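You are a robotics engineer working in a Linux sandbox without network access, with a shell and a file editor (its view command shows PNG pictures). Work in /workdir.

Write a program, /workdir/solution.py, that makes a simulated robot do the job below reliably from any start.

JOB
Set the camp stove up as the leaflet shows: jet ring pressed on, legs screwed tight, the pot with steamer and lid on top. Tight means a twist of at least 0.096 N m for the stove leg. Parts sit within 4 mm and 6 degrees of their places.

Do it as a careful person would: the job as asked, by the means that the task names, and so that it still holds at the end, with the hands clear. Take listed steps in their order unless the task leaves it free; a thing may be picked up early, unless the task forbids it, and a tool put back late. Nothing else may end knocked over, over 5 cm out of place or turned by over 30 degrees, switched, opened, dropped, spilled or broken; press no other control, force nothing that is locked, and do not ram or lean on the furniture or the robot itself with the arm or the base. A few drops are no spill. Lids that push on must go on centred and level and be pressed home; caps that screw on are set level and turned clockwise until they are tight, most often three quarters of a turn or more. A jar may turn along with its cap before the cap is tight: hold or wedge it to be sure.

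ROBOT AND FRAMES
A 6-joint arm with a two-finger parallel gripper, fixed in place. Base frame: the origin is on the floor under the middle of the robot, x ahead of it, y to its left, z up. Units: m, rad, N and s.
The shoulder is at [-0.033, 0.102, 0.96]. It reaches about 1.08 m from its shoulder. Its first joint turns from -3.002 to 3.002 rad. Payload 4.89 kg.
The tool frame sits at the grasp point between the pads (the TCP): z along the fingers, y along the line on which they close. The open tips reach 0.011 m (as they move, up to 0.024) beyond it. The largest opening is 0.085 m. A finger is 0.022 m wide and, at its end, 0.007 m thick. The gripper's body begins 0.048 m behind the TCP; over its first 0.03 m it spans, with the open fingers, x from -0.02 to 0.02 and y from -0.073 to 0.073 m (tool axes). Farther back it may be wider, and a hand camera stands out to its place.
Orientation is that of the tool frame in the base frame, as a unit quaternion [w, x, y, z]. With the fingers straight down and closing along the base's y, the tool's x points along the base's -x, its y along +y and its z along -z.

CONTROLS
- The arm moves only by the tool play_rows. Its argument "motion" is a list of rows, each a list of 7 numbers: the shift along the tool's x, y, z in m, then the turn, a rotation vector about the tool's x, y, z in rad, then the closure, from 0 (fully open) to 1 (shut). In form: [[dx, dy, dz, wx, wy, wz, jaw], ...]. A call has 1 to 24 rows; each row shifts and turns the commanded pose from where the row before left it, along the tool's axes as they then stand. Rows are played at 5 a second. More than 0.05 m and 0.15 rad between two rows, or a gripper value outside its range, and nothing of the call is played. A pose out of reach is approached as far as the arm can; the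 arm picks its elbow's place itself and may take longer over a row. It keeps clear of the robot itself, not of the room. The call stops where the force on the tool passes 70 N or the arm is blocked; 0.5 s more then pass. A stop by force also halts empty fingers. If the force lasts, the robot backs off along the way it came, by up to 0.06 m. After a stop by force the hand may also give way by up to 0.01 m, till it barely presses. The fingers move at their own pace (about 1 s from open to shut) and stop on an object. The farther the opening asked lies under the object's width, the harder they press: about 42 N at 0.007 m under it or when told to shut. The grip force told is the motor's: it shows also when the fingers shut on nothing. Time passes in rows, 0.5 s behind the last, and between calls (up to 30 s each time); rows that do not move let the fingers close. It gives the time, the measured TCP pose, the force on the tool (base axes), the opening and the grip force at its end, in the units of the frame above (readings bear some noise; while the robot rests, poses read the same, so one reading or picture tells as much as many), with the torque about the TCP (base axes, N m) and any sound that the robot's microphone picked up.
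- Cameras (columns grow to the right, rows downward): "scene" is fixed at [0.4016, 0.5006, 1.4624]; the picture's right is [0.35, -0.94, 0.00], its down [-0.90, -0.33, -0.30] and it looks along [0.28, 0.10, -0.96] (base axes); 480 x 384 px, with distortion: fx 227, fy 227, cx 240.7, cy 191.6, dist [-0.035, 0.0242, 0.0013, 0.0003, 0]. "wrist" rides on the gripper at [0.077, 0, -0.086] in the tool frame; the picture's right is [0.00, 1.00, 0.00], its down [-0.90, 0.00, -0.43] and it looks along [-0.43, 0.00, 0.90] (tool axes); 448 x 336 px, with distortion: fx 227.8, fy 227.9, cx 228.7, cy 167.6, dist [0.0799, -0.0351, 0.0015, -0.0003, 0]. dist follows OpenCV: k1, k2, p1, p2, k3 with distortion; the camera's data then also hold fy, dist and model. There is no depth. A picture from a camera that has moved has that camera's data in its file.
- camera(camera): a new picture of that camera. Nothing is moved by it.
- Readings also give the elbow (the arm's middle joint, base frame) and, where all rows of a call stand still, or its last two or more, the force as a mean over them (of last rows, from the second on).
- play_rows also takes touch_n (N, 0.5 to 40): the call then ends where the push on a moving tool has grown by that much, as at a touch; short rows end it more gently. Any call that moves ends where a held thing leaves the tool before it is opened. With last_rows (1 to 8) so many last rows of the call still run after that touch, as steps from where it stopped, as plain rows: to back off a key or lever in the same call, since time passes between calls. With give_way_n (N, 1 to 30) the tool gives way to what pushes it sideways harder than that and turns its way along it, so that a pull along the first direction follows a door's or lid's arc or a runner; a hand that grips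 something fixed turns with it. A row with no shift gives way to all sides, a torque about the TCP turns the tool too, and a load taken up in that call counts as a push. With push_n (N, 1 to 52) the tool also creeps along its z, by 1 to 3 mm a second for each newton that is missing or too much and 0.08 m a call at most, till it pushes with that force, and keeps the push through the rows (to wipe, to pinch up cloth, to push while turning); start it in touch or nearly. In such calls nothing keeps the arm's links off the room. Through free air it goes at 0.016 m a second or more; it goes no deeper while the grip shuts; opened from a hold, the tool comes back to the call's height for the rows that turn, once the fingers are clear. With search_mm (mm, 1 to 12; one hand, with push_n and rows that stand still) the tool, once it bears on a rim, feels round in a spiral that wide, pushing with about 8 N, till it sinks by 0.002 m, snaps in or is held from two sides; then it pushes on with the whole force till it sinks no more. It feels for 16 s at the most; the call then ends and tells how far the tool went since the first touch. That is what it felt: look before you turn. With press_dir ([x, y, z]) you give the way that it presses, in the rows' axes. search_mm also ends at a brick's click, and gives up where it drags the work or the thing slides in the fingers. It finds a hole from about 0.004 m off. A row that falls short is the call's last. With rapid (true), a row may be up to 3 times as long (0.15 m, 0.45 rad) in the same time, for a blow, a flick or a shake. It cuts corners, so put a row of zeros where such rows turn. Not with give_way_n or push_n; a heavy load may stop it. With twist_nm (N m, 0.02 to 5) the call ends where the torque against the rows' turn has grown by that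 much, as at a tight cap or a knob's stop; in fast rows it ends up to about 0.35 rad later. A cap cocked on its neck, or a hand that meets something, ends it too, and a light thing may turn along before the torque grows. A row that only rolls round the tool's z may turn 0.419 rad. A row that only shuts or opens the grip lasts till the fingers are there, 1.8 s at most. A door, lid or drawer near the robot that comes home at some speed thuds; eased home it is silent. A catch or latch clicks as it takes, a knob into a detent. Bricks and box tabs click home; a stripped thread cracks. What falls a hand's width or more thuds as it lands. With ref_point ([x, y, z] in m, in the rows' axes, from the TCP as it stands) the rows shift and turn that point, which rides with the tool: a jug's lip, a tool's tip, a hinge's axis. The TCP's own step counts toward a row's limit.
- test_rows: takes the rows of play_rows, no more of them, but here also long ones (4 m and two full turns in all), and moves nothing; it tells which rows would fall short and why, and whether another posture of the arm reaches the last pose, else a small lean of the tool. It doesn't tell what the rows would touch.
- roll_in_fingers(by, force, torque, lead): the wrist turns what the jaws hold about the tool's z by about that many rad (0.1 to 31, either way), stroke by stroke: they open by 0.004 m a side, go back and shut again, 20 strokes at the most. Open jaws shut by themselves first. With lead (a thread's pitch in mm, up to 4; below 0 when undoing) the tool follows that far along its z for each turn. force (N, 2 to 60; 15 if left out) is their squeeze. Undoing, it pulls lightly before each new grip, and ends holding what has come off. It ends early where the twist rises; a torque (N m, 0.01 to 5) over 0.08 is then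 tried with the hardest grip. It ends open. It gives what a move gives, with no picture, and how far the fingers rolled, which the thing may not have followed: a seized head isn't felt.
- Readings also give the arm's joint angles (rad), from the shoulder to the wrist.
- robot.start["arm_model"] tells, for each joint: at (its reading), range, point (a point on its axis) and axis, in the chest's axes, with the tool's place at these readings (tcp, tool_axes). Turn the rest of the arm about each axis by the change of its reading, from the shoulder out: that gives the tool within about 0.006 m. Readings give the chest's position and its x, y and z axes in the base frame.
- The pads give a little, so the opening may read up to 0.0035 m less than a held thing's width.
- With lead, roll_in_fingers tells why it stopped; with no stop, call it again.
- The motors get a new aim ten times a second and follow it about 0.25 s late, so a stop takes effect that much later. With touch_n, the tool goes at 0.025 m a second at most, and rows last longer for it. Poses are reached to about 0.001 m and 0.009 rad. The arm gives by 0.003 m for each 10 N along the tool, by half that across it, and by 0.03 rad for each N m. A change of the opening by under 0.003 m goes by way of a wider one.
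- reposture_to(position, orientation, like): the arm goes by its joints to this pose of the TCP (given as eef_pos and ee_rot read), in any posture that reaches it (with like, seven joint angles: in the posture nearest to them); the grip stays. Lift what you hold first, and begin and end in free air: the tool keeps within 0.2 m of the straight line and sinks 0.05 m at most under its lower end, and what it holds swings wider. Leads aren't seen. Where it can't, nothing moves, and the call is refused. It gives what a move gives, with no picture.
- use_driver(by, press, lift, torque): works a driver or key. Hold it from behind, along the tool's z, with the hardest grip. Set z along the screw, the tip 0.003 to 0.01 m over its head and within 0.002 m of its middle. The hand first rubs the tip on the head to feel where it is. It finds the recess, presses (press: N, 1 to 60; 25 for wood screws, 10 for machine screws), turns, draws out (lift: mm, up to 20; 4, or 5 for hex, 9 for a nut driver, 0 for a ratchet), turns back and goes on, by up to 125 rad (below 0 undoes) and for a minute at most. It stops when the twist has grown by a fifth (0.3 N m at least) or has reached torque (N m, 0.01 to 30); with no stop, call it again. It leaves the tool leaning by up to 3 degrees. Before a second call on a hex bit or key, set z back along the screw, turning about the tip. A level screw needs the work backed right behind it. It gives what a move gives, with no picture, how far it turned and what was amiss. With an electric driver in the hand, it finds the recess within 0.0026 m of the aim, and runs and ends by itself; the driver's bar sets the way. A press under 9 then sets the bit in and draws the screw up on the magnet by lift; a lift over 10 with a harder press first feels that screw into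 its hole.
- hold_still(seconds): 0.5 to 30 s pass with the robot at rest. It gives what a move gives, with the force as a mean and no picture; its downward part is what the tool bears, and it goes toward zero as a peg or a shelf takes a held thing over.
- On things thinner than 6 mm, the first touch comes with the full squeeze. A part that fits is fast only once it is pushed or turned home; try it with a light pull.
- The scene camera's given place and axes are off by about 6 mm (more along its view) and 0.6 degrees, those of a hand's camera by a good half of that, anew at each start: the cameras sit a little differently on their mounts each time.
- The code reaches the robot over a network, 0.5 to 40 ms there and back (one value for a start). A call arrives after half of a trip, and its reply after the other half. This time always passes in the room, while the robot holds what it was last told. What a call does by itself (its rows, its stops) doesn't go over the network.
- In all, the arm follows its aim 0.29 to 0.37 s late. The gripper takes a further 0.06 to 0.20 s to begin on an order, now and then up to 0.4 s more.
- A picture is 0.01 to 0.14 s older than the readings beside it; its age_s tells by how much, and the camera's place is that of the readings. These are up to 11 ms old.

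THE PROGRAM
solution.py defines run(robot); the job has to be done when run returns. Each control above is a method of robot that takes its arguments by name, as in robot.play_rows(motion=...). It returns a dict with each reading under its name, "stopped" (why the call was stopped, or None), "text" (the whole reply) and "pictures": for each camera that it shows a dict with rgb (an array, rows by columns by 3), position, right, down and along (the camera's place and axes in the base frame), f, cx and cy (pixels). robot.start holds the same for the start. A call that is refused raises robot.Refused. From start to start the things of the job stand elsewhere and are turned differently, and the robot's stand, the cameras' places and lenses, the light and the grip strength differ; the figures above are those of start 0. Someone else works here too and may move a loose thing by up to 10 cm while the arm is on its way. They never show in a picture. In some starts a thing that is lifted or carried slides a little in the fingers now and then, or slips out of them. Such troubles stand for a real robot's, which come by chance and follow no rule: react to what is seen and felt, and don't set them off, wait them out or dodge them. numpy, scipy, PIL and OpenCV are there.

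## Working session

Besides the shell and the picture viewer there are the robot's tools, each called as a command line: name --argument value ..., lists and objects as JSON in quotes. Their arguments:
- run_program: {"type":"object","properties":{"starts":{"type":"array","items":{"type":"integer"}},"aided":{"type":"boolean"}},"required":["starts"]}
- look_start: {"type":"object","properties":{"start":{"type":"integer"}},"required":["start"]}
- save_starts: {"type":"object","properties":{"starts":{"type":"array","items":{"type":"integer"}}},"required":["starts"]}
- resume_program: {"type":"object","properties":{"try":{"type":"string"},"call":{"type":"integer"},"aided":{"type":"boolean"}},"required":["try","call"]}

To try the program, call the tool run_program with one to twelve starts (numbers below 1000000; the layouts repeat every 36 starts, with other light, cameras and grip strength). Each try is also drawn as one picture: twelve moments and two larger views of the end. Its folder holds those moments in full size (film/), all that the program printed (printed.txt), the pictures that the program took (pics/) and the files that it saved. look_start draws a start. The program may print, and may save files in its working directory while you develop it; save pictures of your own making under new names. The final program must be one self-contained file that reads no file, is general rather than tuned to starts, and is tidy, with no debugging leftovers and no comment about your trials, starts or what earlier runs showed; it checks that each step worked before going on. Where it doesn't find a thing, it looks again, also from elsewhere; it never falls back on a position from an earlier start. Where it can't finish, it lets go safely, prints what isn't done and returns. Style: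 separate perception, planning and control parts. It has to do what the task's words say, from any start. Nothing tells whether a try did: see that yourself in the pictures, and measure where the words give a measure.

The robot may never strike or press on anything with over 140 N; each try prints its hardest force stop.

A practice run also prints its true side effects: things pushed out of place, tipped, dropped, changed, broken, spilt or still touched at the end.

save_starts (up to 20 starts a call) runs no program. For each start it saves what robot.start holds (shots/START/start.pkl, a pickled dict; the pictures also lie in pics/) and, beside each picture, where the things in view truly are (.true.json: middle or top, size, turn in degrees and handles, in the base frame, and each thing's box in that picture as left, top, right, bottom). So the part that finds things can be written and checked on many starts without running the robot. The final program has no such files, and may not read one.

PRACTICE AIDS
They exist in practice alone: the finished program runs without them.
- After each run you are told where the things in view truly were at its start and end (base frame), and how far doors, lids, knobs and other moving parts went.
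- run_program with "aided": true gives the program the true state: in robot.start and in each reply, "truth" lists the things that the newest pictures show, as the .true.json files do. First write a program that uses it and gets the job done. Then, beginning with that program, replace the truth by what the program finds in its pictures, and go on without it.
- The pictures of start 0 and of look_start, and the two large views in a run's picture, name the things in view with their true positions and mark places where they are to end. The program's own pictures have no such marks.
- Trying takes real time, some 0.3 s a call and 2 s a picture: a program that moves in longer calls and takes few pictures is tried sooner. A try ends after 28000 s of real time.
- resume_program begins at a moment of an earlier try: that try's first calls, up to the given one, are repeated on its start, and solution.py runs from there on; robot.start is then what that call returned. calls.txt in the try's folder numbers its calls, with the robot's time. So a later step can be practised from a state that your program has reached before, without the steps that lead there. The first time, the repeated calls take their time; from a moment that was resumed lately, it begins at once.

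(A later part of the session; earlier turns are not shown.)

```bash
cd /workdir && cat src/a_common.py src/b1_vision.py
```

```text
"""Assemble the camp stove: burner, wick, jet ring, legs, shield, trivet, pot, steamer and lid.

The file has five parts: geometry and part data, perception, planning, control, and the job itself.
Lengths are in m, angles in rad, and places in the robot's base frame unless said otherwise.
"""
from dataclasses import dataclass, field, replace
from functools import cached_property

import cv2
import numpy as np
from numpy.lib.stride_tricks import sliding_window_view
from scipy.optimize import least_squares
from scipy.spatial.transform import Rotation

# ======================================================================================
# Geometry and part data
# ======================================================================================

MM = 0.001
UP = np.array([0.0, 0.0, 1.0])
FINGERS_DOWN = np.diag([-1.0, 1.0, -1.0])
FULL_OPENING = 0.0853
FINGER_HALF_WIDTH = 11 * MM
THIRDS = np.arange(3) * 2 * np.pi / 3


def rotation(vector):
    return Rotation.from_rotvec(vector).as_matrix()


def heading(angle):
    """Level unit vector(s) at this angle from the base's x."""
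    return np.stack([np.cos(angle), np.sin(angle), np.zeros_like(angle, dtype=float)], -1)


def wrap(angle, period=2 * np.pi):
    return (angle + period / 2) % period - period / 2


def level_distance(a, b):
    return float(np.hypot(a[0] - b[0], a[1] - b[1]))


def finger_reach(opening):
    """How far the finger tips stand beyond the TCP; they ride on a parallelogram."""
    return np.sqrt(0.05715 ** 2 - (opening / 2 - 0.0049) ** 2) - 0.03254


@dataclass(frozen=True)
class Pose:
    """A tool pose. The camera trails the heading `yaw`; `lean` swings the finger tips towards it.

    The yaw is not wrapped, so that it also tells how far the last joint is wound up.
    """
    p: np.ndarray
    yaw: float
    lean: float = 0.0

    def lowest_tip(self, opening):
        """The height of the finger tips' lowest corner."""
        return self.p[2] - finger_reach(opening) * np.cos(self.lean) - FINGER_HALF_WIDTH * abs(np.sin(self.lean))

    @property
    def R(self):
        return rotation(self.yaw * UP) @ rotation([0, -self.lean, 0]) @ FINGERS_DOWN

    def shifted(self, by):
        return replace(self, p=self.p + by)

    def at_height(self, z):
        return self.shifted((z - self.p[2]) * UP)

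    def towards(self, other, share):
        return Pose(self.p + share * (other.p - self.p), self.yaw + share * (other.yaw - self.yaw),
                    self.lean + share * (other.lean - self.lean))


@dataclass(frozen=True)
class Kind:
    """What is known about a part. Heights count from its underside, `seat` from the table."""
    name: str
    radius: float
    height: float
    width: float = 0.0    # between the pads when gripped
    tips: float = 0.0     # height at which the finger tips grip it
    offset: float = 0.0   # from its axis to the middle between the pads, along the closing line
    seat: float = 0.0     # height of its underside in the finished stove
    entry: float = 0.0    # height over the seat at which it first meets what guides it
    slack: float = 0.0    # height over the seat at which it counts as put in


def _kind(name, **sizes):
    return Kind(name, **{key: value * MM for key, value in sizes.items()})


FOOT = _kind("stove foot", radius=68, height=18, width=5.5, tips=13.5, offset=65.2)
STUD = _kind("stud", radius=3, height=11, seat=12)
EASEL = _kind("leaflet", radius=210, height=265)
HOLDER = _kind("leg holder", radius=24, height=5)
BURNER = _kind("burner", radius=28, height=36, width=56, tips=12, seat=12, entry=7, slack=2.5)
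WICK = _kind("wick tube", radius=16.5, height=40, width=33, tips=28, seat=16, entry=32, slack=12)
RING = _kind("jet ring", radius=28.5, height=20, width=57, tips=4, seat=40, entry=10, slack=2.5)
LEG = _kind("leg", radius=8, height=88, width=16, tips=53, seat=16, entry=8, slack=3)
SHIELD = _kind("wind shield", radius=60, height=58, width=3, tips=34, offset=58.5, seat=12, entry=88, slack=2.5)
TRIVET = _kind("trivet", radius=55, height=10, width=75.3, tips=1.5, offset=17.3, seat=82, entry=18, slack=3)
POT = _kind("pot", radius=39.5, height=66, width=79, tips=42, seat=92, entry=8, slack=2)
STEAMER = _kind("steamer", radius=39.5, height=40, width=79, tips=28, seat=132, entry=26, slack=3)
LID = _kind("lid", radius=40.5, height=27, width=18, tips=11, seat=165, entry=7, slack=2.5)

STUD_CIRCLE = 46 * MM
PEG_SPACING = 48 * MM
LEG_THREAD = 4 * MM
LEG_SHOULDER = 70 * MM
NOMINAL_TABLE = 0.74
EASEL_DEPTH, EASEL_SLOPE = 0.193, np.radians(35)


@dataclass(frozen=True)
class Thing:
    """A part somewhere: `p` is the middle of its underside, and R's z is its axis.

    R's x points to a stud of the foot, to an eye of the trivet, along the holder and into the leaflet.
    """
    kind: Kind
    p: np.ndarray
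    R: np.ndarray = field(default_factory=lambda: np.eye(3))

    @property
    def yaw(self):
        return float(np.arctan2(self.R[1, 0], self.R[0, 0]))

    @property
    def tilt(self):
        return float(np.arccos(np.clip(self.R[2, 2], -1, 1)))

    @property
    def middle(self):
        return self.p + self.kind.height / 2 * self.R[:, 2]

    @property
    def bottom(self):
        return self.middle[2] - self._half_height()

    @property
    def top(self):
        return self.middle[2] + self._half_height()

    def _half_height(self):
        return self.kind.height / 2 * abs(np.cos(self.tilt)) + self.kind.radius * np.sin(self.tilt)

    def nudged(self, shift, turn):
        """The thing shifted, and turned about its middle by a rotation vector."""
        R = rotation(turn) @ self.R
        return Thing(self.kind, self.middle + shift - self.kind.height / 2 * R[:, 2], R)

    def moved(self, dx=0.0, dy=0.0, turn=0.0, dz=0.0):
        return Thing(self.kind, self.p + (dx, dy, dz), rotation(turn * UP) @ self.R)

    def carried_by(self, p, R):
        """The same thing, given in a frame that stands at p and is turned by R."""
        return Thing(self.kind, p + R @ self.p, R @ self.R)

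    def seen_from(self, p, R):
        return Thing(self.kind, R.T @ (self.p - p), R.T @ self.R)


@dataclass
class Scene:
    """Where everything is believed to be."""
    table: float = NOMINAL_TABLE
    loose: dict = field(default_factory=dict)    # kind -> Thing standing on the table, foot and holder included
    fitted: list = field(default_factory=list)   # parts on the stove, in the foot's frame
    pegs: list = field(default_factory=lambda: [-1, 0, 1])  # pegs of the holder that still bear a leg
    spots: list = field(default_factory=list)    # places on the table where parts have stood
    easel: Thing = None                          # the leaflet: p is the middle of its front edge
    clutter: np.ndarray = field(default_factory=lambda: np.zeros((0, 2)))  # spots covered by other things

    def stove(self):
        foot = self.loose[FOOT]
        return [foot] + [part.carried_by(foot.p, foot.R) for part in self.fitted]

    def leg_on_peg(self, peg):
        holder = self.loose[HOLDER]
        return Thing(LEG, np.array([peg * PEG_SPACING, 0, HOLDER.height])).carried_by(holder.p, holder.R)

    def to_easel(self, points):
        """Roughly how far points are from the leaflet's easel; below zero inside it."""
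        if self.easel is None:
            return np.full(len(points), np.inf)
        depth, aside, up = ((points - self.easel.p) @ self.easel.R).T
        return np.max([abs(aside) - EASEL.radius, depth - EASEL_DEPTH, up - EASEL.height,
                       up * np.sin(EASEL_SLOPE) - depth * np.cos(EASEL_SLOPE)], axis=0)

    def things(self):
        found = [thing for kind, thing in self.loose.items() if kind is not FOOT]
        legs = [self.leg_on_peg(peg) for peg in self.pegs] if HOLDER in self.loose else []
        return found + legs + (self.stove() if FOOT in self.loose else [])


class Setback(Exception):
    """A step did not work, but may be tried again."""

# ======================================================================================
# Perception: pictures, the parts' outlines, and fitting the one to the other
# ======================================================================================

@dataclass(frozen=True)
class Shape:
    """How a part looks, in mm and in its own frame."""
    spots: tuple         # points on its surface that have its colour
    colour: tuple        # ranges of log red/green, log blue/green and log brightness, against the table's
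    least: float = 0.2   # the likeness from which it counts as seen
    blob: tuple = ()     # (inner radius, outer radius, height) of the patch that it makes from afar
    tubes: tuple = ()    # (x, y, inner radius, outer radius, bottom, top): solids that hide things
    rims: tuple = ()     # (x, y, radius, height): circles that show as edges
    sides: tuple = ()    # (x, y, radius, bottom, top): cylinders whose flanks show as edges
    lines: tuple = ()    # (from, to): straight edges
    symmetry: float = 0  # the turn after which it looks the same; zero if it is round
    tilts: float = 180   # degrees of tilt that cover the ways in which it may lie


def _on_axis(*rows):
    return tuple((0, 0, *row) for row in rows)


def _threefold(distances, *rows):
    return tuple((*(distance * heading(angle))[:2], *row) for angle in THIRDS for distance in distances for row in rows)


def _circles(*rows):
    return tuple(r * heading(angle) + z * UP for r, z in rows for angle in np.arange(12) * np.pi / 6)


def _polygon(*corners):
    return tuple(zip(corners, corners[1:] + corners[:1]))


TABLE_COLOUR = ((-0.05, 0.05), (-0.06, 0.05), (-2.0, 1.0))
TABLE_BESIDE_RED = ((-0.05, 0.2), (-0.08, 0.06), (-2.0, 0.15))
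STEEL = ((0.0, 0.15), (0.02, 0.17), (-1.5, 1.5))
RED = ((0.35, 4.0), (-0.3, 0.25), (-4.0, 0.5))
SHAPES = {
    FOOT: Shape(
        _circles((15, 12), (39, 12), (53, 12), (65, 16)), ((-0.12, 0.01), (-0.3, -0.07), (-2.0, 0.25)), 0.26,
        blob=(0, 66, 14), tubes=_on_axis((0, 68, 0, 12), (62.5, 67.6, 12, 16), (29.3, 32.4, 12, 17)),
        rims=_on_axis((68, 0.4), (67.6, 16.2), (62.4, 15.8), (32.3, 17.2))),
    STUD: Shape(
        _circles((1.5, 11)), STEEL,
        tubes=_on_axis((0, 3, 0, 11)), rims=_on_axis((3, 0.3), (2.8, 10.7)), sides=_on_axis((3, 0, 11))),
    EASEL: Shape(
        tuple((0.7 * z, y, z) for y in (-206, -200, -105, 0, 105, 200, 206) for z in (9, 45, 90, 160)),
        ((0.04, 0.2), (-0.01, 0.15), (-0.2, 2.0)), 0.15,
        lines=_polygon((0, 211, 3), (0, -211, 3), (184, -211, 265), (184, 211, 265)), symmetry=2 * np.pi),
    HOLDER: Shape(
        tuple((x, y, 5) for x in (-63, -56, -24, 24, 56, 63) for y in (-18, -12, 12, 18)),
        ((0.08, 0.2), (-0.14, -0.01), (-0.8, 0.4)), 0.25,
        blob=(0, 60, 5), lines=_polygon((68, 24, 5), (-68, 24, 5), (-68, -24, 5), (68, -24, 5)), symmetry=np.pi),
    BURNER: Shape(
        _circles((21, 36), (26, 29), (28, 14), (17.5, 22), (16, 0)),
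        ((0.1, 0.58), (-2.5, -0.22), (-2.5, 0.5)), 0.35,
        blob=(0, 28, 28), tubes=_on_axis((17.5, 27.8, 1, 28), (17.5, 24.5, 28, 35.5), (0, 27.8, 1, 4)),
        rims=_on_axis((27.9, 1.2), (27.7, 28.1), (24.6, 36.1), (17.4, 35.4)), sides=_on_axis((28, 1, 28))),
    WICK: Shape(
        _circles((13, 40), (16.5, 25)), ((0.03, 0.2), (-0.2, 0.12), (-0.8, 2.0)), 0.26,
        blob=(0, 16, 35), tubes=_on_axis((9, 16.5, 0, 40)),
        rims=_on_axis((16.4, 0.3), (16.4, 40.2), (8.9, 40)), sides=_on_axis((16.5, 0, 40)), tilts=90),
    RING: Shape(
        _circles((16, 20), (24, 20), (20, 0)), ((0.3, 0.85), (-0.7, -0.14), (-1.8, 0.6)), 0.33,
        blob=(10, 28, 18), tubes=_on_axis((10.8, 28.5, 0.5, 20)),
        rims=_on_axis((28.5, 0.6), (28.4, 20.1), (10.8, 20.1)), sides=_on_axis((28.5, 0.5, 20))),
    LEG: Shape(
        _circles((2, 88), (5.5, 70)), ((0.025, 0.22), (0.025, 0.22), (-2.0, 2.0)), 0.15,
        tubes=_on_axis((0, 8, 1, 70), (0, 4, 70, 87.4)),
        rims=_on_axis((8, 1), (7.9, 70.1), (3.9, 87.4)), sides=_on_axis((8, 1, 70), (4, 70, 87))),
    SHIELD: Shape(
        _circles((58.5, 58), (57, 45), (60, 45)), STEEL, 0.28,
        blob=(54, 63, 50), tubes=_on_axis((57, 60, 0.5, 58)),
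        rims=_on_axis((60, 0.3), (56.9, 0.7), (59.9, 58.1), (57, 58.1)), sides=_on_axis((60, 0, 58)), tilts=90),
    TRIVET: Shape(
        _circles((15.5, 10)) + _threefold((25, 32, 39, 53), (10,)), ((0.02, 0.16), (0.03, 0.19), (-2.0, -0.45)), 0.2,
        blob=(9, 23, 8), symmetry=THIRDS[1], tilts=45,
        tubes=(_on_axis((11, 20, 0.5, 10)) + _threefold((46,), (5, 9, 0.5, 10))
               + _threefold((21, 25, 29, 33, 37), (0, 3.7, 0.5, 10))),
        rims=(_on_axis((10.9, 10), (20.1, 10), (11.1, 0.8), (20, 0.5))
              + _threefold((46,), (8.9, 10), (5, 9.7), (8.9, 0.5))),
        lines=tuple([rotation(angle * UP) @ (x, y, z) for x in (21, 37)]
                    for angle in THIRDS for y in (-3.7, 3.7) for z in (0.5, 10))),
    POT: Shape(
        _circles((38, 66), (36.5, 45), (39.5, 33), (20, 4), (20, 0)), RED, 0.4,
        blob=(0, 40, 55), tubes=_on_axis((36.5, 39.5, 1.3, 66), (0, 39.5, 1.3, 4)),
        rims=_on_axis((39.5, 1.4), (39.3, 66.2), (36.5, 65.9)), sides=_on_axis((39.5, 1.4, 66))),
    STEAMER: Shape(
        _circles((36, 40), (32.2, 25), (20, 4), (20, 0)), STEEL, 0.28,
        blob=(0, 39, 35), tubes=_on_axis((32.2, 35, 1, 26.5), (32.2, 39.5, 26.5, 40), (0, 35, 1, 4)),
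        rims=_on_axis((35, 1.1), (39.4, 26.5), (39.4, 40.1), (32.2, 39.8)), sides=_on_axis((39.5, 26.5, 40))),
    LID: Shape(
        _circles((20, 10), (34, 10)), RED, 0.44,
        blob=(10, 40, 10), tubes=_on_axis((0, 40.5, 7, 9), (0, 8.7, 9, 26)),
        rims=_on_axis((40.5, 9), (8.6, 10), (8.7, 25.9)), sides=_on_axis((8.8, 10, 26))),
}


def attitudes(kind, step=np.pi / 16):
    """Rotations, about a step apart, for all the ways in which a part may lie."""
    shape = SHAPES[kind]
    return [rotation(tilt * heading(azimuth)) @ rotation(spin * UP)
            for tilt in np.arange(0, np.radians(shape.tilts) + step / 2, step)
            for azimuth in np.linspace(0, 2 * np.pi, max(1, round(2 * np.pi * np.sin(tilt) / step)), endpoint=False)
            for spin in np.arange(0, shape.symmetry or step, step)]


def outline(thing, eye, spacing):
    """Points along a thing's edges as they show from the eye, and the edges' directions, in its own frame."""
    shape, step = SHAPES[thing.kind], spacing / MM
    eye = thing.R.T @ (eye - thing.p) / MM
    lines, points, directions = list(shape.lines), [], []
    for x, y, radius, z in shape.rims:
        angles = np.linspace(0, 2 * np.pi, max(10, int(2 * np.pi * radius / step)), endpoint=False)
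        points.append([x, y, z] + radius * heading(angles))
        directions.append(heading(angles + np.pi / 2))
    for x, y, radius, bottom, top in shape.sides:
        distance = level_distance(eye, (x, y))
        if distance > 1.5 * radius:
            for flank in np.arctan2(eye[1] - y, eye[0] - x) + np.array([-1, 1]) * np.arccos(radius / distance):
                lines.append([[x, y, z] + radius * heading(flank) for z in (bottom, top)])
    for start, end in np.array(lines, float).reshape(-1, 2, 3):
        length = np.linalg.norm(end - start)
        count = max(2, int(length / step))
        points.append(start + np.outer((np.arange(count) + 0.5) / count, end - start))
        directions.append(np.tile((end - start) / length, (count, 1)))
    return np.vstack(points) * MM, np.vstack(directions)


def colour_spots(thing):
    """Where a thing shows its colour. A polished leg does so only where it faces up; elsewhere it mirrors the table."""
    spots = np.array(SHAPES[thing.kind].spots)
    if thing.kind is LEG and np.sin(thing.tilt) > 0.8:
        crest = 8 * heading(np.arctan2(thing.R[2, 1], thing.R[2, 0]))
        spots = np.vstack([spots, crest + np.outer(np.linspace(4, 66, 24), UP)])
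    return thing.p + MM * spots @ thing.R.T


def hidden(points, eye, thing, margin):
    """Which points the thing hides from the eye, if it were thicker by the margin."""
    covered, grow = np.zeros(len(points), bool), margin / MM
    sights, middle = points - eye, thing.middle - eye
    passing = np.linalg.norm(np.cross(sights, middle), axis=1) / np.linalg.norm(sights, axis=1)
    if passing.min() > np.hypot(thing.kind.radius, thing.kind.height / 2) + 2 * abs(margin):
        return covered
    start = (points - thing.p) @ thing.R / MM
    ray = thing.R.T @ (eye - thing.p) / MM - start
    rise = np.where(abs(ray[:, 2]) < 1e-6, 1e-6, ray[:, 2])
    for x, y, inner, outer, bottom, top in SHAPES[thing.kind].tubes:
        first, last = np.clip(np.sort([(z - start[:, 2]) / rise for z in (bottom - grow, top + grow)], axis=0), 0, 1)
        across = start[:, :2] - (x, y)
        nearest = np.clip(-(across * ray[:, :2]).sum(1) / ((ray[:, :2] ** 2).sum(1) + 1e-9), first, last)
        least, *ends = (np.linalg.norm(across + share[:, None] * ray[:, :2], axis=1) for share in (nearest, first, last))
        covered |= (last > first) & (least < outer + grow) & ((np.maximum(*ends) > inner - grow) | (inner == 0))
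    return covered


def finger_solids(opening):
    """Corner points (tool frame) of convex solids that together cover the gripper."""
    pad, tip = opening / 2 / MM, finger_reach(opening) / MM
    finger = [[(11, pad, tip), (11, pad + 7, tip), (11, pad, tip - 38), (11, pad + 9, tip - 38)],
              [(14, pad + 2, tip - 38), (14, pad + 16, tip - 38), (14, pad + 22, tip - 52), (14, pad, tip - 52)],
              [(20, pad + 1, tip - 48), (20, pad + 12, tip - 48), (20, 24, -72), (20, 8, -72)],
              [(14, pad + 16, tip - 43), (14, pad + 26, tip - 50), (14, 66, -72), (14, 45, -72)]]
    solids = [[(sx * x, side * y, z) for x, y, z in solid for sx in (-1, 1)] for solid in finger for side in (-1, 1)]
    return [np.array(solid) * MM for solid in solids]


def contrast(change):
    """A relative change of red, green and blue, with its hue stressed: shadows change the brightness alone."""
    grey = change.mean(-1, keepdims=True)
    return grey + 5 * (change - grey)


@dataclass
class Camera:
    """What is learnt about the hand camera at the start of the job."""
    shift: np.ndarray = field(default_factory=lambda: np.zeros(3))  # from its given place, in its own axes
    turn: np.ndarray = field(default_factory=lambda: np.eye(3))     # from its given axes
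    tint: np.ndarray = None                                         # log red/green and blue/green of the table


class View:
    """A picture from the hand camera, with the maps of edges and colours that parts are matched against."""

    DIRECTIONS = 8

    def __init__(self, picture, tool_p, tool_R, opening, camera):
        self.rgb, self.tool_p, self.tool_R, self.camera = picture["rgb"], tool_p, tool_R, camera
        self.height, self.width = self.rgb.shape[:2]
        self._p = np.array(picture["position"], float)
        self._R = Rotation.from_matrix(np.array([picture[axis] for axis in ("right", "down", "along")]).T).as_matrix()
        self._focal = np.array([picture["f"], picture.get("fy", picture["f"])])
        self._centre = np.array([picture["cx"], picture["cy"]])
        self._distortion = picture.get("dist", [0.0] * 5)
        self.smooth = cv2.GaussianBlur(self.rgb.astype(np.float32), (0, 0), 0.7)
        tones = np.log(self.smooth + 4)
        self.brightness, self.hues = tones[..., 1], tones[..., ::2] - tones[..., 1:2]
        self.glare = (self.smooth[..., :2].min(2) > 248) & (self.smooth[..., 2] > 225)
        self.edges = self._edge_maps()
        self.clear = self._clear_of_fingers(opening)

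    @property
    def eye(self):
        return self._p + self._R @ self.camera.shift

    def project(self, points):
        local = (points - self.eye) @ (self._R @ self.camera.turn)
        depth = np.maximum(local[..., 2], 0.01)
        x, y = local[..., 0] / depth, local[..., 1] / depth
        k1, k2, p1, p2, k3 = self._distortion
        r2 = np.minimum(x * x + y * y, 2.0)
        scale = 1 + r2 * (k1 + r2 * (k2 + r2 * k3))
        return self._centre + self._focal * np.stack([x * scale + 2 * p1 * x * y + p2 * (r2 + 2 * x * x),
                                                      y * scale + 2 * p2 * x * y + p1 * (r2 + 2 * y * y)], -1)

    def pixels(self, points):
        """The rows and columns at which points show; those outside fall on the frame, which is never clear."""
        place = np.clip(np.rint(self.project(points)), 0, (self.width - 1, self.height - 1)).astype(int)
        return place[..., 1], place[..., 0]

    def normals(self, points, directions):
        along = self.project(points + 0.2 * MM * directions) - self.project(points)
        return along[..., ::-1] * (-1, 1) / (np.linalg.norm(along, axis=-1, keepdims=True) + 1e-9)

    def _edge_maps(self):
        """For each direction across an edge, how clearly each pixel lies on such an edge (0 to 1)."""
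        level = cv2.blur(self.smooth, (5, 5)) + 20
        dx, dy = (contrast(cv2.Sobel(self.smooth, cv2.CV_32F, *order, scale=1 / 8) / level)
                  for order in ((1, 0), (0, 1)))
        slopes = np.stack([np.linalg.norm(dx * np.cos(angle) + dy * np.sin(angle), axis=2)
                           for angle in np.arange(self.DIRECTIONS) * np.pi / self.DIRECTIONS], -1).astype(np.float32)
        steepest = cv2.dilate(slopes.max(2), np.ones((5, 5)))[..., None]
        return np.maximum(slopes - np.roll(slopes, self.DIRECTIONS // 2, 2), 0) / (steepest + 0.04)

    def _clear_of_fingers(self, opening):
        clear = np.zeros((self.height, self.width), np.uint8)
        clear[3:-16, 3:-3] = 1
        for solid in finger_solids(opening):
            corners = np.rint(self.project(self.tool_p + solid @ self.tool_R.T)).astype(np.int32)
            cv2.fillConvexPoly(clear, cv2.convexHull(corners), 0)
        return cv2.erode(clear, np.ones((5, 5))).astype(bool)

    @cached_property
    def colours(self):
        """Hues and brightness against those of the table round about."""
        hues = self.hues - self.camera.tint
        table = ((np.linalg.norm(hues, axis=2) < 0.07) & self.clear & (self.smooth[..., 1] > 35)).astype(np.float32)
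        usual = np.average(self.brightness, weights=table + 1e-6)
        total, share = (cv2.GaussianBlur(image, (0, 0), 25) for image in (table * self.brightness, table))
        return np.dstack([hues, self.brightness - (total + 1e-4 * usual) / (share + 1e-4)])

    def _coloured(self, pixels, colour):
        """Which pixels show a colour. Glare has no hue, and passes for any colour that may be very bright."""
        (low, high), colours = np.array(colour).T, self.colours[pixels]
        return (((colours > low) & (colours < high)).all(-1) | self.glare[pixels] & (high[2] > 1.2)) & self.clear[pixels]

    def has_colour(self, points, colour):
        return self._coloured(self.pixels(points), colour)

    def shows(self, points, things, owner=None):
        """Which points are in sight. Those that lie on the owner may graze it."""
        shows = self.clear[self.pixels(points)]
        for thing in things:
            if shows.any():
                shows[shows] = ~hidden(points[shows], self.eye, thing, -0.3 * MM if thing is owner else 0.7 * MM)
        return shows

    def visible_outline(self, thing, others=(), spacing=2 * MM):
        """The part of a thing's outline that shows here, in its own frame."""
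        points, directions = outline(thing, self.eye, spacing)
        shows = self.shows(thing.p + points @ thing.R.T, [thing, *others], thing)
        return points[shows], directions[shows]

    def visible_spots(self, thing, others=()):
        spots = colour_spots(thing)
        return spots[self.shows(spots, [thing, *others], thing)]

    def edge_layers(self, points, directions):
        """Which of the edge maps suits each outline point."""
        normals = self.normals(points, directions)
        return np.rint(np.arctan2(normals[:, 1], normals[:, 0]) * self.DIRECTIONS / np.pi).astype(int) % self.DIRECTIONS

    def edge_evidence(self, points, directions, shifts):
        """How clearly an edge shows at each point (columns) for each shift (rows), and whether it is in sight."""
        pixels = self.pixels(points + shifts[:, None])
        return self.edges[(*pixels, self.edge_layers(points, directions))] * self.clear[pixels], self.clear[pixels]

    def clues(self, colour, known, easel):
        """Maps for a coarse search: the edges that known things do not explain, widened, and lastly the colour."""
        explained, free = np.zeros(self.edges.shape, np.uint8), np.uint8(self.clear)
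        for thing in known + [easel] * bool(easel):
            points, directions = self.visible_outline(thing, known, MM)
            points, directions = thing.p + points @ thing.R.T, directions @ thing.R.T
            for layers in self.edge_layers(points, directions) + np.array([[-1], [0], [1]]):
                explained[(*self.pixels(points), layers % self.DIRECTIONS)] = 1
        if easel:
            face = [(0.7 * z, y, z) for y in np.linspace(-0.21, 0.21, 9) for z in np.linspace(0.012, EASEL.height, 9)]
            corners = np.rint(self.project(easel.p + face @ easel.R.T)).astype(np.int32)
            cv2.fillConvexPoly(free, cv2.convexHull(corners), 0)
        edges = cv2.dilate(self.edges * (free[..., None] > cv2.dilate(explained, np.ones((5, 5)))), np.ones((5, 5)))
        edges = np.maximum(edges - 0.5 * np.roll(edges, self.DIRECTIONS // 2, 2), 0)
        return np.uint8(255 * np.dstack([edges, self._coloured(..., colour) * free]))

    def nearest_edges(self, points, directions, reach):
        """For each outline point: the pixel of the best edge within reach across it, the normal, and a weight."""
        centres, normals = self.project(points), self.normals(points, directions)
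        steps = np.arange(-reach - 1, reach + 1.01, 0.5)
        probes = (centres[:, None] + steps[:, None] * normals[:, None]).astype(np.float32)
        profile = cv2.remap(self.smooth, probes[..., 0], probes[..., 1], cv2.INTER_CUBIC)
        change = (profile[:, 2:] - profile[:, :-2]) / (profile.mean(1, keepdims=True) + 20)
        slope = np.linalg.norm(contrast(change), axis=2)
        before, middle, after = slope[:, :-2], slope[:, 1:-1], slope[:, 2:]
        peaks = np.where((middle >= before) & (middle > after), middle, 0)
        offsets = steps[2:-2] + 0.25 * (before - after) / np.minimum(before - 2 * middle + after, -1e-6)
        best = np.arange(len(points)), (peaks * np.exp(-(steps[2:-2] / reach) ** 2)).argmax(1)
        weights = peaks[best] ** 2 / (peaks[best] ** 2 + 0.06 ** 2)
        return centres + np.clip(offsets[best], -reach, reach)[:, None] * normals, normals, weights


def fit(views, arrange, spread, others=(), reaches=(3.0, 2.0, 1.5), start=None):
    """The small changes x for which the things arrange(x) best match the edges in the views.

    `spread` tells how large each change is likely to be, and `others` are things that may hide them.
    """
    spread = np.asarray(spread, float)
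    x = np.zeros(len(spread)) if start is None else np.asarray(start, float)
    for reach in reaches:
        things, marks = arrange(x), []
        for view in views:
            for index, thing in enumerate(things):
                points, directions = view.visible_outline(thing, [*things, *others])
                if len(points):
                    found = view.nearest_edges(thing.p + points @ thing.R.T, directions @ thing.R.T, reach)
                    marks.append((view, index, points, *found))
        if not marks:
            break

        def misses(changes):
            moved = arrange(changes)
            return np.concatenate([((view.project(moved[i].p + points @ moved[i].R.T) - edge) * normal).sum(1)
                                   for view, i, points, edge, normal, _ in marks])

        miss, trust = misses(x), 0.25 * np.concatenate([mark[-1] for mark in marks])
        slopes = np.stack([(misses(x + 0.01 * nudge) - miss) / 0.01 for nudge in np.diag(spread)], 1)
        step = np.zeros(len(x))
        for _ in range(6):
            weights = trust / (1 + ((miss + slopes @ step) / (0.3 * reach)) ** 2)
            step = -np.linalg.solve(slopes.T @ (weights[:, None] * slopes) + np.eye(len(x)),
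                                    slopes.T @ (weights * miss) + x / spread)
        x = x + step * spread
    return x


def likeness(view, things, others, shifts, spacing):
    """How much the view looks like the things at each shift, from 0 to 1, and how many outline points tell so."""
    edges, seen, coloured, spots = (np.zeros(len(shifts)) for _ in range(4))
    for thing in things:
        points, directions = view.visible_outline(thing, [*things, *others], spacing)
        evidence, clear = view.edge_evidence(thing.p + points @ thing.R.T, directions @ thing.R.T, shifts)
        edges, seen = edges + evidence.sum(1), seen + clear.sum(1)
        surface = view.visible_spots(thing, [*things, *others]) + shifts[:, None]
        coloured += view.has_colour(surface, SHAPES[thing.kind].colour).sum(1)
        spots += view.clear[view.pixels(surface)].sum(1)
    return edges / np.maximum(seen, 1) * np.sqrt((coloured + 1) / (spots + 2)), seen


def square(reach, step):
    """A square grid of level shifts."""
    line = np.arange(-round(reach / step), round(reach / step) + 1) * step
    return np.stack(np.meshgrid(line, line, [0.0], indexing="ij"), -1)[:, :, 0]
```

```bash
cd /workdir && cat src/b2_eyes.py
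```

```text
# ======================================================================================
# Perception: finding and following the parts
# ======================================================================================

class Eyes:
    """Keeps the scene up to date from the hand camera's pictures."""

    CELL = 5 * MM
    BLOCK = 22        # cells along the side of a block within which a thing looks much the same
    FROM_AFAR = 0.82  # things look less like themselves in the views of the whole table

    def __init__(self, scene):
        self.scene = scene
        self.camera = Camera()

    def take(self, picture, tool_p, tool_R, opening):
        return View(picture, tool_p, tool_R, opening, self.camera)

    def _group(self, thing):
        """A thing and all that moves with it."""
        riders = []
        if thing.kind is FOOT:
            studs = [Thing(STUD, seat + STUD.seat * UP) for seat in STUD_CIRCLE * heading(THIRDS)]
            riders = self.scene.fitted + [stud for stud in studs if all(
                level_distance(stud.p, part.p) > 0.02 for part in self.scene.fitted)]
        if thing.kind is HOLDER:
            riders = [Thing(LEG, np.array([peg * PEG_SPACING, 0, HOLDER.height])) for peg in self.scene.pegs]
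        return [thing] + [rider.carried_by(thing.p, thing.R) for rider in riders]

    def _others(self, kind):
        return [part for thing in self.scene.loose.values() if thing.kind is not kind for part in self._group(thing)]

    def _match(self, views, thing, others, reach, step, turns=(0.0,), slack=0):
        """The likeliest place of a thing near where it is, and the likeness there.

        The views may disagree by `slack` steps, as they do before the camera is calibrated.
        """
        shifts, best, highest = square(reach, step), thing, 0.0
        for turn in turns:
            group, total, weight = self._group(thing.moved(turn=turn)), 0.0, 0.0
            for view in views:
                score, seen = likeness(view, group, others, shifts.reshape(-1, 3), max(3 * MM, 2 * step))
                score, share = score.reshape(shifts.shape[:2]), np.minimum(seen / 40, 1).reshape(shifts.shape[:2])
                lenient = cv2.dilate(score, np.ones((2 * slack + 1,) * 2))
                total, weight = total + share * (0.8 * lenient + 0.2 * score), weight + share
            score = total / np.maximum(weight, min(len(views), 1.5))
            if score.max() > highest:
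                dx, dy, _ = shifts[np.unravel_index(score.argmax(), score.shape)]
                best, highest = thing.moved(dx, dy, turn), float(score.max())
        return best, highest

    def _refine(self, views, thing, others, reaches=(3.0, 2.0, 1.5)):
        def arrange(x):
            return self._group(thing.moved(*x))

        turns = thing.kind is FOOT or SHAPES[thing.kind].symmetry
        return thing.moved(*fit(views, arrange, [3 * MM, 3 * MM] + [0.04] * bool(turns), others, reaches))

    def _turn_to_studs(self, views, foot, others, reach=np.pi / 3):
        """The foot, turned so that its studs and legs are where they show."""
        def score(turn):
            group, total, count = self._group(foot.moved(turn=turn)), 0.0, 5.0
            for view in views:
                for post in (part for part in group if part.kind in (STUD, LEG)):
                    found, seen = likeness(view, [post], [*group, *others], np.zeros((1, 3)), 2 * MM)
                    total, count = total + found[0] * seen[0], count + seen[0]
            return total / count

        return foot.moved(turn=max(np.arange(-reach, reach, 0.03), key=score))

    # ---- the whole table

    def _floor_plan(self, views):
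        middle = np.mean([view.tool_p for view in views], axis=0)
        return square(0.6, self.CELL) + (middle[0], middle[1], self.scene.table)

    @staticmethod
    def _table_tint(views):
        """The commonest hue among the well lit pixels."""
        hues = np.vstack([view.hues[view.clear & (view.smooth[..., 1] > 70) & (view.smooth.max(2) < 245)]
                          for view in views])
        counts, edges, _ = np.histogram2d(*hues.T, bins=70, range=[[-0.45, 0.25]] * 2)
        return edges[list(np.unravel_index(cv2.GaussianBlur(counts, (0, 0), 1.5).argmax(), counts.shape))] + 0.005

    @staticmethod
    def _share(views, points, colour):
        """In what share of the views that show them the points have a colour."""
        seen = sum(view.clear[view.pixels(points)].astype(np.float32) for view in views)
        return sum(view.has_colour(points, colour).astype(np.float32) for view in views) / np.maximum(seen, 1)

    def _blobs(self, kind, views, plan, bare):
        """Places where a patch of the part's colour and size stands out from the bare table."""
        inner, outer, height = MM * np.array(SHAPES[kind].blob)
        coloured = self._share(views, plan + height * UP, SHAPES[kind].colour)
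        distance = np.linalg.norm(square(outer + 20 * MM, self.CELL), axis=2)
        inside = (distance >= inner) & (distance <= outer)
        beside = (distance < inner - 10 * MM) | (abs(distance - outer - 13 * MM) < 7 * MM)
        contrast = cv2.filter2D(coloured, -1, inside / inside.sum() - beside / beside.sum())
        contrast *= 0.1 + cv2.filter2D(bare, -1, beside / beside.sum())
        places, highest = [], contrast.max()
        while len(places) < 6 and contrast.max() > max(highest / 5, 0.02):
            places.append(plan[np.unravel_index(contrast.argmax(), contrast.shape)])
            contrast[np.linalg.norm(plan - places[-1], axis=2) < max(outer + 15 * MM, 45 * MM)] = 0
        return places

    def _candidates(self, kind, views, plan, bare, others):
        """(likeness, thing) for the best match near each place where a part of this kind may be."""
        symmetry, last = SHAPES[kind].symmetry, self.scene.loose.get(kind)
        turns = np.arange(-symmetry / 2, symmetry / 2, 0.12) if symmetry else (0.0,)
        if kind is FOOT and self.scene.fitted:
            places = (last.p + square(0.1, 0.05)).reshape(-1, 3)
        else:
            places = self._blobs(kind, views, plan, bare)
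        for place in places:
            showing = [view for view in views if view.clear[view.pixels(place + square(0.03, 0.03))].any()]
            if showing:
                guess = Thing(kind, place, last.R if last and kind in (FOOT, HOLDER) else np.eye(3))
                yield self._match(showing, guess, others, 27 * MM, 3 * MM, turns, slack=2)[::-1]

    def _find_easel(self, views, near):
        """The leaflet stands by the parts and faces the robot."""
        shape, places = SHAPES[EASEL], (near + square(0.4, 0.02)).reshape(-1, 1, 3)
        apron = np.array([(-25 * MM, y, 0) for y in np.linspace(-0.2, 0.2, 7)])
        best, highest = None, 0.0
        for yaw in np.arctan2(near[1], near[0]) + np.radians(np.arange(-48, 49, 6)):
            R = rotation(yaw * UP)
            score = (self._share(views, places + MM * np.array(shape.spots) @ R.T, shape.colour).mean(1)
                     * self._share(views, places + apron @ R.T, TABLE_COLOUR).mean(1))
            if score.max() > highest:
                best, highest = Thing(EASEL, places[score.argmax(), 0], R), score.max()
        if best is None:
            return None
        turns = np.radians(np.arange(-10, 11, 2))
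        best, score = max((self._match(views, best.moved(*aside * best.R[:2, 1]), (), 60 * MM, 4 * MM, turns, slack=1)
                           for aside in (-0.1, 0.0, 0.1)), key=lambda pair: pair[1])
        return best if score > shape.least else None

    def _find_clutter(self, views):
        """Spots on the table that are covered by something other than the job's things."""
        plan = self._floor_plan(views)[::2, ::2]
        points, things = plan.reshape(-1, 3), self.scene.things()
        seen, bare = np.zeros(len(points)), np.zeros(len(points))
        for view in views:
            shows = view.clear[view.pixels(points)]
            for thing in things:
                shows &= ~hidden(points, view.eye, thing, 7 * MM)
            seen += shows
            bare += shows & (view.has_colour(points, TABLE_COLOUR) | view.has_colour(points, TABLE_BESIDE_RED))
        seen, bare, block = seen.reshape(plan.shape[:2]), bare.reshape(plan.shape[:2]), np.ones((3, 3))
        count, labels = cv2.connectedComponents(cv2.morphologyEx(np.uint8(bare > 0), cv2.MORPH_OPEN, block))
        largest = np.uint8(labels == 1 + np.bincount(labels.ravel(), minlength=2)[1:].argmax())
        table = cv2.fillConvexPoly(np.zeros_like(largest), cv2.convexHull(cv2.findNonZero(largest)), 1)
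        covered = cv2.morphologyEx(table * ((seen > 0) & (bare < 0.3 * seen)), cv2.MORPH_OPEN, block)
        spots = plan[covered > 0]
        for thing in self.scene.loose.values():
            lengthwise = np.array([46 * MM * (thing.kind is HOLDER), 0, 0])
            local = np.maximum(abs((spots - thing.p) @ thing.R) - lengthwise, 0)
            spots = spots[np.linalg.norm(local, axis=1) > thing.kind.radius + 14 * MM]
        if self.scene.easel is not None:
            depth, aside, _ = ((spots - self.scene.easel.p) @ self.scene.easel.R).T
            spots = spots[(depth < -12 * MM) | (abs(aside) > EASEL.radius + 12 * MM + depth / 2)]
        return spots[:, :2]

    def search(self, views, wanted):
        """Look for the wanted kinds anywhere on the table; returns those that are still missing."""
        if self.camera.tint is None:
            self.camera.tint = self._table_tint(views)
        plan, found = self._floor_plan(views), {}
        bare = self._share(views, plan, TABLE_COLOUR)
        known = [part for kind, thing in self.scene.loose.items() if kind not in wanted for part in self._group(thing)]
        candidates = [pair for kind in wanted for pair in self._candidates(kind, views, plan, bare, known)]
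        for score, thing in sorted(candidates, key=lambda pair: -pair[0]):
            free = all(level_distance(thing.p, other.p) > thing.kind.radius + other.kind.radius - 15 * MM
                       for other in [*found.values(), *known])
            if free and thing.kind not in found and score > self.FROM_AFAR * SHAPES[thing.kind].least:
                found[thing.kind] = thing
            note("candidate", thing.kind.name, score, thing.p, found.get(thing.kind) is thing)
        self.scene.loose.update(found)
        if found and self.scene.easel is None:
            self.scene.easel = self._find_easel(views, np.mean([thing.p for thing in found.values()], axis=0))
        return wanted - set(found)

    def sharpen(self, kind, views):
        """Measure a thing precisely that the search has found."""
        others, thing = self._others(kind), self.scene.loose[kind]
        thing = self._refine(views, self._match(views, thing, others, 9 * MM, 1.5 * MM)[0], others)
        if kind is FOOT:
            thing = self._refine(views, self._turn_to_studs(views, thing, others), others, (2.0, 1.5))
        self.scene.loose[kind] = thing

    def calibrate(self, far, close):
        """Find the camera's true mount and the table's height, and with them every part's place."""
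        views, things, camera = far + close, list(self.scene.loose.values()), self.camera
        sightings = []
        for view in views:
            for index, thing in enumerate(things):
                if view.clear[view.pixels(thing.p)]:
                    seen, score = self._match([view], thing, self._others(thing.kind), 16 * MM, 2 * MM)
                    middle = thing.kind.height / 2 * UP
                    if score > self.FROM_AFAR * SHAPES[thing.kind].least:
                        sightings.append((view, index, middle, view.project(seen.p + middle)))

        def place(x):
            camera.shift, camera.turn = x[:3], rotation(x[3:6])
            return [thing.moved(*change, dz=x[6]) for thing, change in zip(things, x[7:].reshape(-1, 3))]

        def misses(x):
            placed = place(x)
            return np.concatenate([view.project(placed[i].p + middle) - pixel for view, i, middle, pixel in sightings]
                                  + [x / spread])

        spread = np.array([4 * MM, 4 * MM, 7 * MM] + [0.007] * 3 + [5 * MM] + [10 * MM, 10 * MM, 0.05] * len(things))
        rough = least_squares(misses, 0 * spread, loss="soft_l1", x_scale=spread, max_nfev=20).x
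        legs = [part for part in self._others(None) if part.kind is LEG]
        fine = rough + fit(views, lambda x: place(rough + x), spread, legs, (3.0, 2.0, 1.5, 1.5))
        self.scene.table += fine[6]
        self.scene.loose.update({thing.kind: thing for thing in place(fine)})
        self.sharpen(FOOT, close)
        if self.scene.easel is not None:
            turns = np.radians(np.arange(-4, 4.1))
            easel = self._match(views, self.scene.easel.moved(dz=fine[6]), (), 24 * MM, 2 * MM, turns)[0]
            self.scene.easel = self._refine(views, easel, (), (2.0, 1.5))
        self.scene.clutter = self._find_clutter(views)

    # ---- parts that have fallen

    def _rough_poses(self, kind, clues, base, layers):
        """(score, thing) for each attitude's best place in the block of cells that stands on `base`."""
        size, rim = np.array([self.BLOCK, self.BLOCK, layers]), int(np.hypot(kind.radius, kind.height / 2) / self.CELL) + 2
        cells = base + self.CELL * (np.moveaxis(np.indices(size + 2 * rim), 0, -1) - rim - size // 2 * (1, 1, 0))
        block = cells[rim:-rim, rim:-rim, rim:-rim]
        windows = {view: sliding_window_view(np.moveaxis(maps[view.pixels(cells)], -1, 0).copy(), size, (1, 2, 3))
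                   for view, maps in clues.items()}

        def mean(view, layer, offsets):
            i, j, k = np.rint(offsets / self.CELL).astype(int).T + rim
            return windows[view][layer, i, j, k].sum(0, dtype=np.uint16) / np.float32(255 * max(len(offsets), 1))

        for R in attitudes(kind):
            thing, score = Thing(kind, base + layers // 3 * self.CELL * UP - kind.height / 2 * R[:, 2], R), 0.0
            for view in clues:
                points, directions = outline(thing, view.eye, 5 * MM + kind.radius / 6)
                points, directions, spots = thing.p + points @ R.T, directions @ R.T, colour_spots(thing)[::2]
                shows, lit = (~hidden(each, view.eye, thing, -0.3 * MM) for each in (points, spots))
                edges = mean(view, view.edge_layers(points, directions)[shows], points[shows] - thing.middle)
                score = score + edges * np.sqrt(0.05 + mean(view, -1, spots[lit] - thing.middle))
            gap = block[0, 0, :, 2] - (thing.middle[2] - thing.bottom) - self.scene.table
            score = score / len(clues) * np.select([gap < -6 * MM, gap < 4 * MM], [0.0, 1.1], 1.0)
            best = np.unravel_index(score.argmax(), score.shape)
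            yield float(score[best]), thing.nudged(block[best] - thing.middle, np.zeros(3))

    def _fit_fallen(self, views, rough, known):
        """(likeness, thing) for a free fit, and for one that stands or lies flat if it nearly does."""
        def fitted(start, sag, sway):
            def arrange(x):
                return [start.nudged(x[:3], start.R[:, :2] @ x[3:5] + x[5] * UP)]

            spread = [5 * MM, 5 * MM, sag, sway, sway, 0.1 if SHAPES[start.kind].symmetry or start.tilt > 0.5 else 1e-6]
            return arrange(fit(views, arrange, spread, known, (4.0, 3.0, 2.0, 1.5)))[0]

        def score(thing):
            found, seen = np.array([likeness(view, [thing], known, np.zeros((1, 3)), 2 * MM) for view in views])[..., 0].T
            shares = np.minimum(seen / 60, 1)
            return float(found @ shares / max(shares.sum(), 2)) * (1 - 0.15 * (thing.tilt / np.pi) ** 2)

        free = fitted(rough, 5 * MM, 0.12)
        yield score(free), free
        askew = wrap(free.tilt, np.pi / 2)
        if abs(askew) < 0.25:
            flat = free.nudged(np.zeros(3), askew * heading(np.arctan2(free.R[1, 2], free.R[0, 2]) - np.pi / 2))
            gap = flat.bottom - self.scene.table
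            flat = fitted(flat.moved(dz=-gap), 1e-6, 1e-6) if gap < 3 * MM else fitted(flat, 5 * MM, 1e-6)
            yield 1.06 * score(flat), flat

    def _can_rest(self, thing, known):
        """Whether the table or a known thing could bear the thing, and its place is not taken."""
        reach = np.hypot(thing.kind.radius, thing.kind.height / 2)
        borne = any(level_distance(thing.middle, other.p) < reach + (0.07 if other.kind is HOLDER else other.kind.radius)
                    and other.top > thing.bottom - 5 * MM for other in known)
        taken = self.scene.to_easel(thing.middle[None])[0] < 3 * MM or any(
            other.kind is thing.kind and np.linalg.norm(thing.middle - other.middle) < 12 * MM for other in known)
        return not taken and -4 * MM < thing.bottom - self.scene.table < (np.inf if borne else 4 * MM)

    def search_fallen(self, kind, views, near, reach):
        """Where a part may lie, in any attitude, within reach of a spot; the likeliest first."""
        known, width, rough = self._others(kind), self.BLOCK * self.CELL, []
        clues = {view: view.clues(SHAPES[kind].colour, known, self.scene.easel) for view in views}
        for base in (np.array([*near[:2], self.scene.table]) + square(reach, width)).reshape(-1, 3):
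            showing = {view: maps for view, maps in clues.items()
                       if view.clear[view.pixels(base + square(width / 3, width / 3))].any()}
            top = max([thing.top for thing in known if level_distance(thing.p, base) < width + thing.kind.radius] + [base[2]])
            if len(showing) > 1:
                layers = int((top - base[2] + max(kind.radius, kind.height / 2)) / self.CELL) + 2
                rough += self._rough_poses(kind, showing, base, layers)
        starts = []
        for _, thing in sorted(rough, key=lambda pair: -pair[0]):
            neighbours = [other for other in starts if np.linalg.norm(thing.middle - other.middle) < 30 * MM]
            if len(starts) < 20 and len(neighbours) < (6 if reach else 14) and all(
                    np.linalg.norm(thing.p - other.p) > 6 * MM or thing.R[:, 2] @ other.R[:, 2] < 0.97 for other in neighbours):
                starts.append(thing)
        fits = sorted((pair for start in starts for pair in self._fit_fallen(views, start, known)
                       if self._can_rest(pair[1], known)), key=lambda pair: -pair[0])
        note("fallen", kind.name, np.array([[100 * a, *(1000 * b.middle), np.degrees(b.tilt)] for a, b in fits]).reshape(-1, 5))
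        places = []
        for score, thing in fits:
            if score > SHAPES[kind].least and all(level_distance(thing.middle, other.middle) > 0.05 for other in places):
                places.append(thing)
        return places

    # ---- single things

    def update(self, kind, view, held=None):
        """Measure a thing anew near where it was; returns whether it is there.

        A measurement that agrees with the last one is averaged with it.
        """
        last, others = self.scene.loose[kind], self._others(kind) + ([held] if held else [])
        seen = last
        if kind is HOLDER:
            seen = self._match([view], last, others, 60 * MM, 2 * MM, np.arange(-0.3, 0.31, 0.06))[0]
        turns = np.arange(-0.12, 0.13, 0.04) if SHAPES[kind].symmetry else (0.0,)
        seen, score = self._match([view], seen, others, 12 * MM, MM, turns)
        note("update", kind.name, score)
        if score < SHAPES[kind].least:
            return False
        if kind is FOOT and level_distance(seen.p, last.p) > 3 * MM:
            seen = self._turn_to_studs([view], seen, others)
        seen = self._refine([view], seen, others, (2.0, 1.5))
        turn = wrap(seen.yaw - last.yaw)
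        if level_distance(seen.p, last.p) < 1.5 * MM and abs(turn) < 0.035:
            seen = last.moved(*(seen.p - last.p)[:2] / 2, turn / 2)
        self.scene.loose[kind] = seen
        return True

    def in_hand(self, guess, view):
        """The held part as it shows, or None. It may have slid down or turned in the fingers."""
        across = view.tool_R[:, 1]
        axes = np.array([np.cross(UP, across), across, UP])

        def arrange(x):
            turn = rotation(x[3] * across + x[4] * UP)
            return [Thing(guess.kind, view.tool_p + turn @ (guess.p - view.tool_p) + x[:3] @ axes, turn @ guess.R)]

        play = {LEG: 0.3, TRIVET: 0.4, SHIELD: 1.5}.get(guess.kind, 0.8) * MM
        spread = np.array([play, 0.5 * MM, 4 * MM, 10 * play, 0.04 if guess.kind is TRIVET else 1e-6])
        turns = np.arange(-0.2, 0.21, 0.025) if guess.kind is TRIVET else (0.0,)
        drops = np.arange(-4, 16 if guess.kind is LEG else 24, 0.5) * MM
        slides = np.array([(aside, 0, -drop) for aside in np.arange(-5, 5.1, 0.5) * play for drop in drops])
        odds = (1 + 0.15 * np.exp(-(slides[:, 2] / (3 * MM)) ** 2)) / (1 + 0.01 * (slides[:, 0] / play) ** 2)
        scores = np.array([odds * likeness(view, arrange(np.array([0, 0, 0, 0, turn])), (), slides @ axes, 3 * MM)[0]
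                           for turn in turns])
        turn, slide = np.unravel_index(scores.argmax(), scores.shape)
        seen, = arrange(fit([view], arrange, spread, (), (2.5, 2.0, 1.5), [*slides[slide], 0, turns[turn]]))
        return seen if self._confirms([view], seen, ()) else None

    def on_stove(self, guess, views):
        """A part that has just been put on the stove as it shows, or None. It may stand high or askew."""
        legs = guess.kind is LEG
        others = [part for part in self._others(guess.kind) if part.kind is not STUD]
        level = square(0.0 if legs else 5 * MM, MM).reshape(-1, 1, 3)
        shifts = (level + np.outer(np.arange(-1, 16) * MM, UP)).reshape(-1, 3)
        scores = sum(likeness(view, [guess], others, shifts, 3 * MM)[0] for view in views)
        start = shifts[np.argmax(scores * (1 + 0.1 * np.exp(-(shifts ** 2).sum(1) / (2.5 * MM) ** 2)))]

        def arrange(x):
            return [Thing(guess.kind, guess.p + x[:3], rotation([x[3], x[4], 0]) @ guess.R)]

        spread = np.array([0.3 * MM, 0.3 * MM, 3 * MM, 0.003, 0.003] if legs else [MM, MM, 1.5 * MM, 0.015, 0.015])
        seen, = arrange(fit(views, arrange, spread, others, (2.5, 2.0, 1.5), [*start, 0, 0]))
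        return seen if self._confirms(views, seen, others) else None

    @staticmethod
    def _confirms(views, thing, others):
        score = max(likeness(view, [thing], others, np.zeros((1, 3)), 2 * MM)[0][0] for view in views)
        note("confirm", thing.kind.name, score)
        return score > 0.85 * SHAPES[thing.kind].least
```

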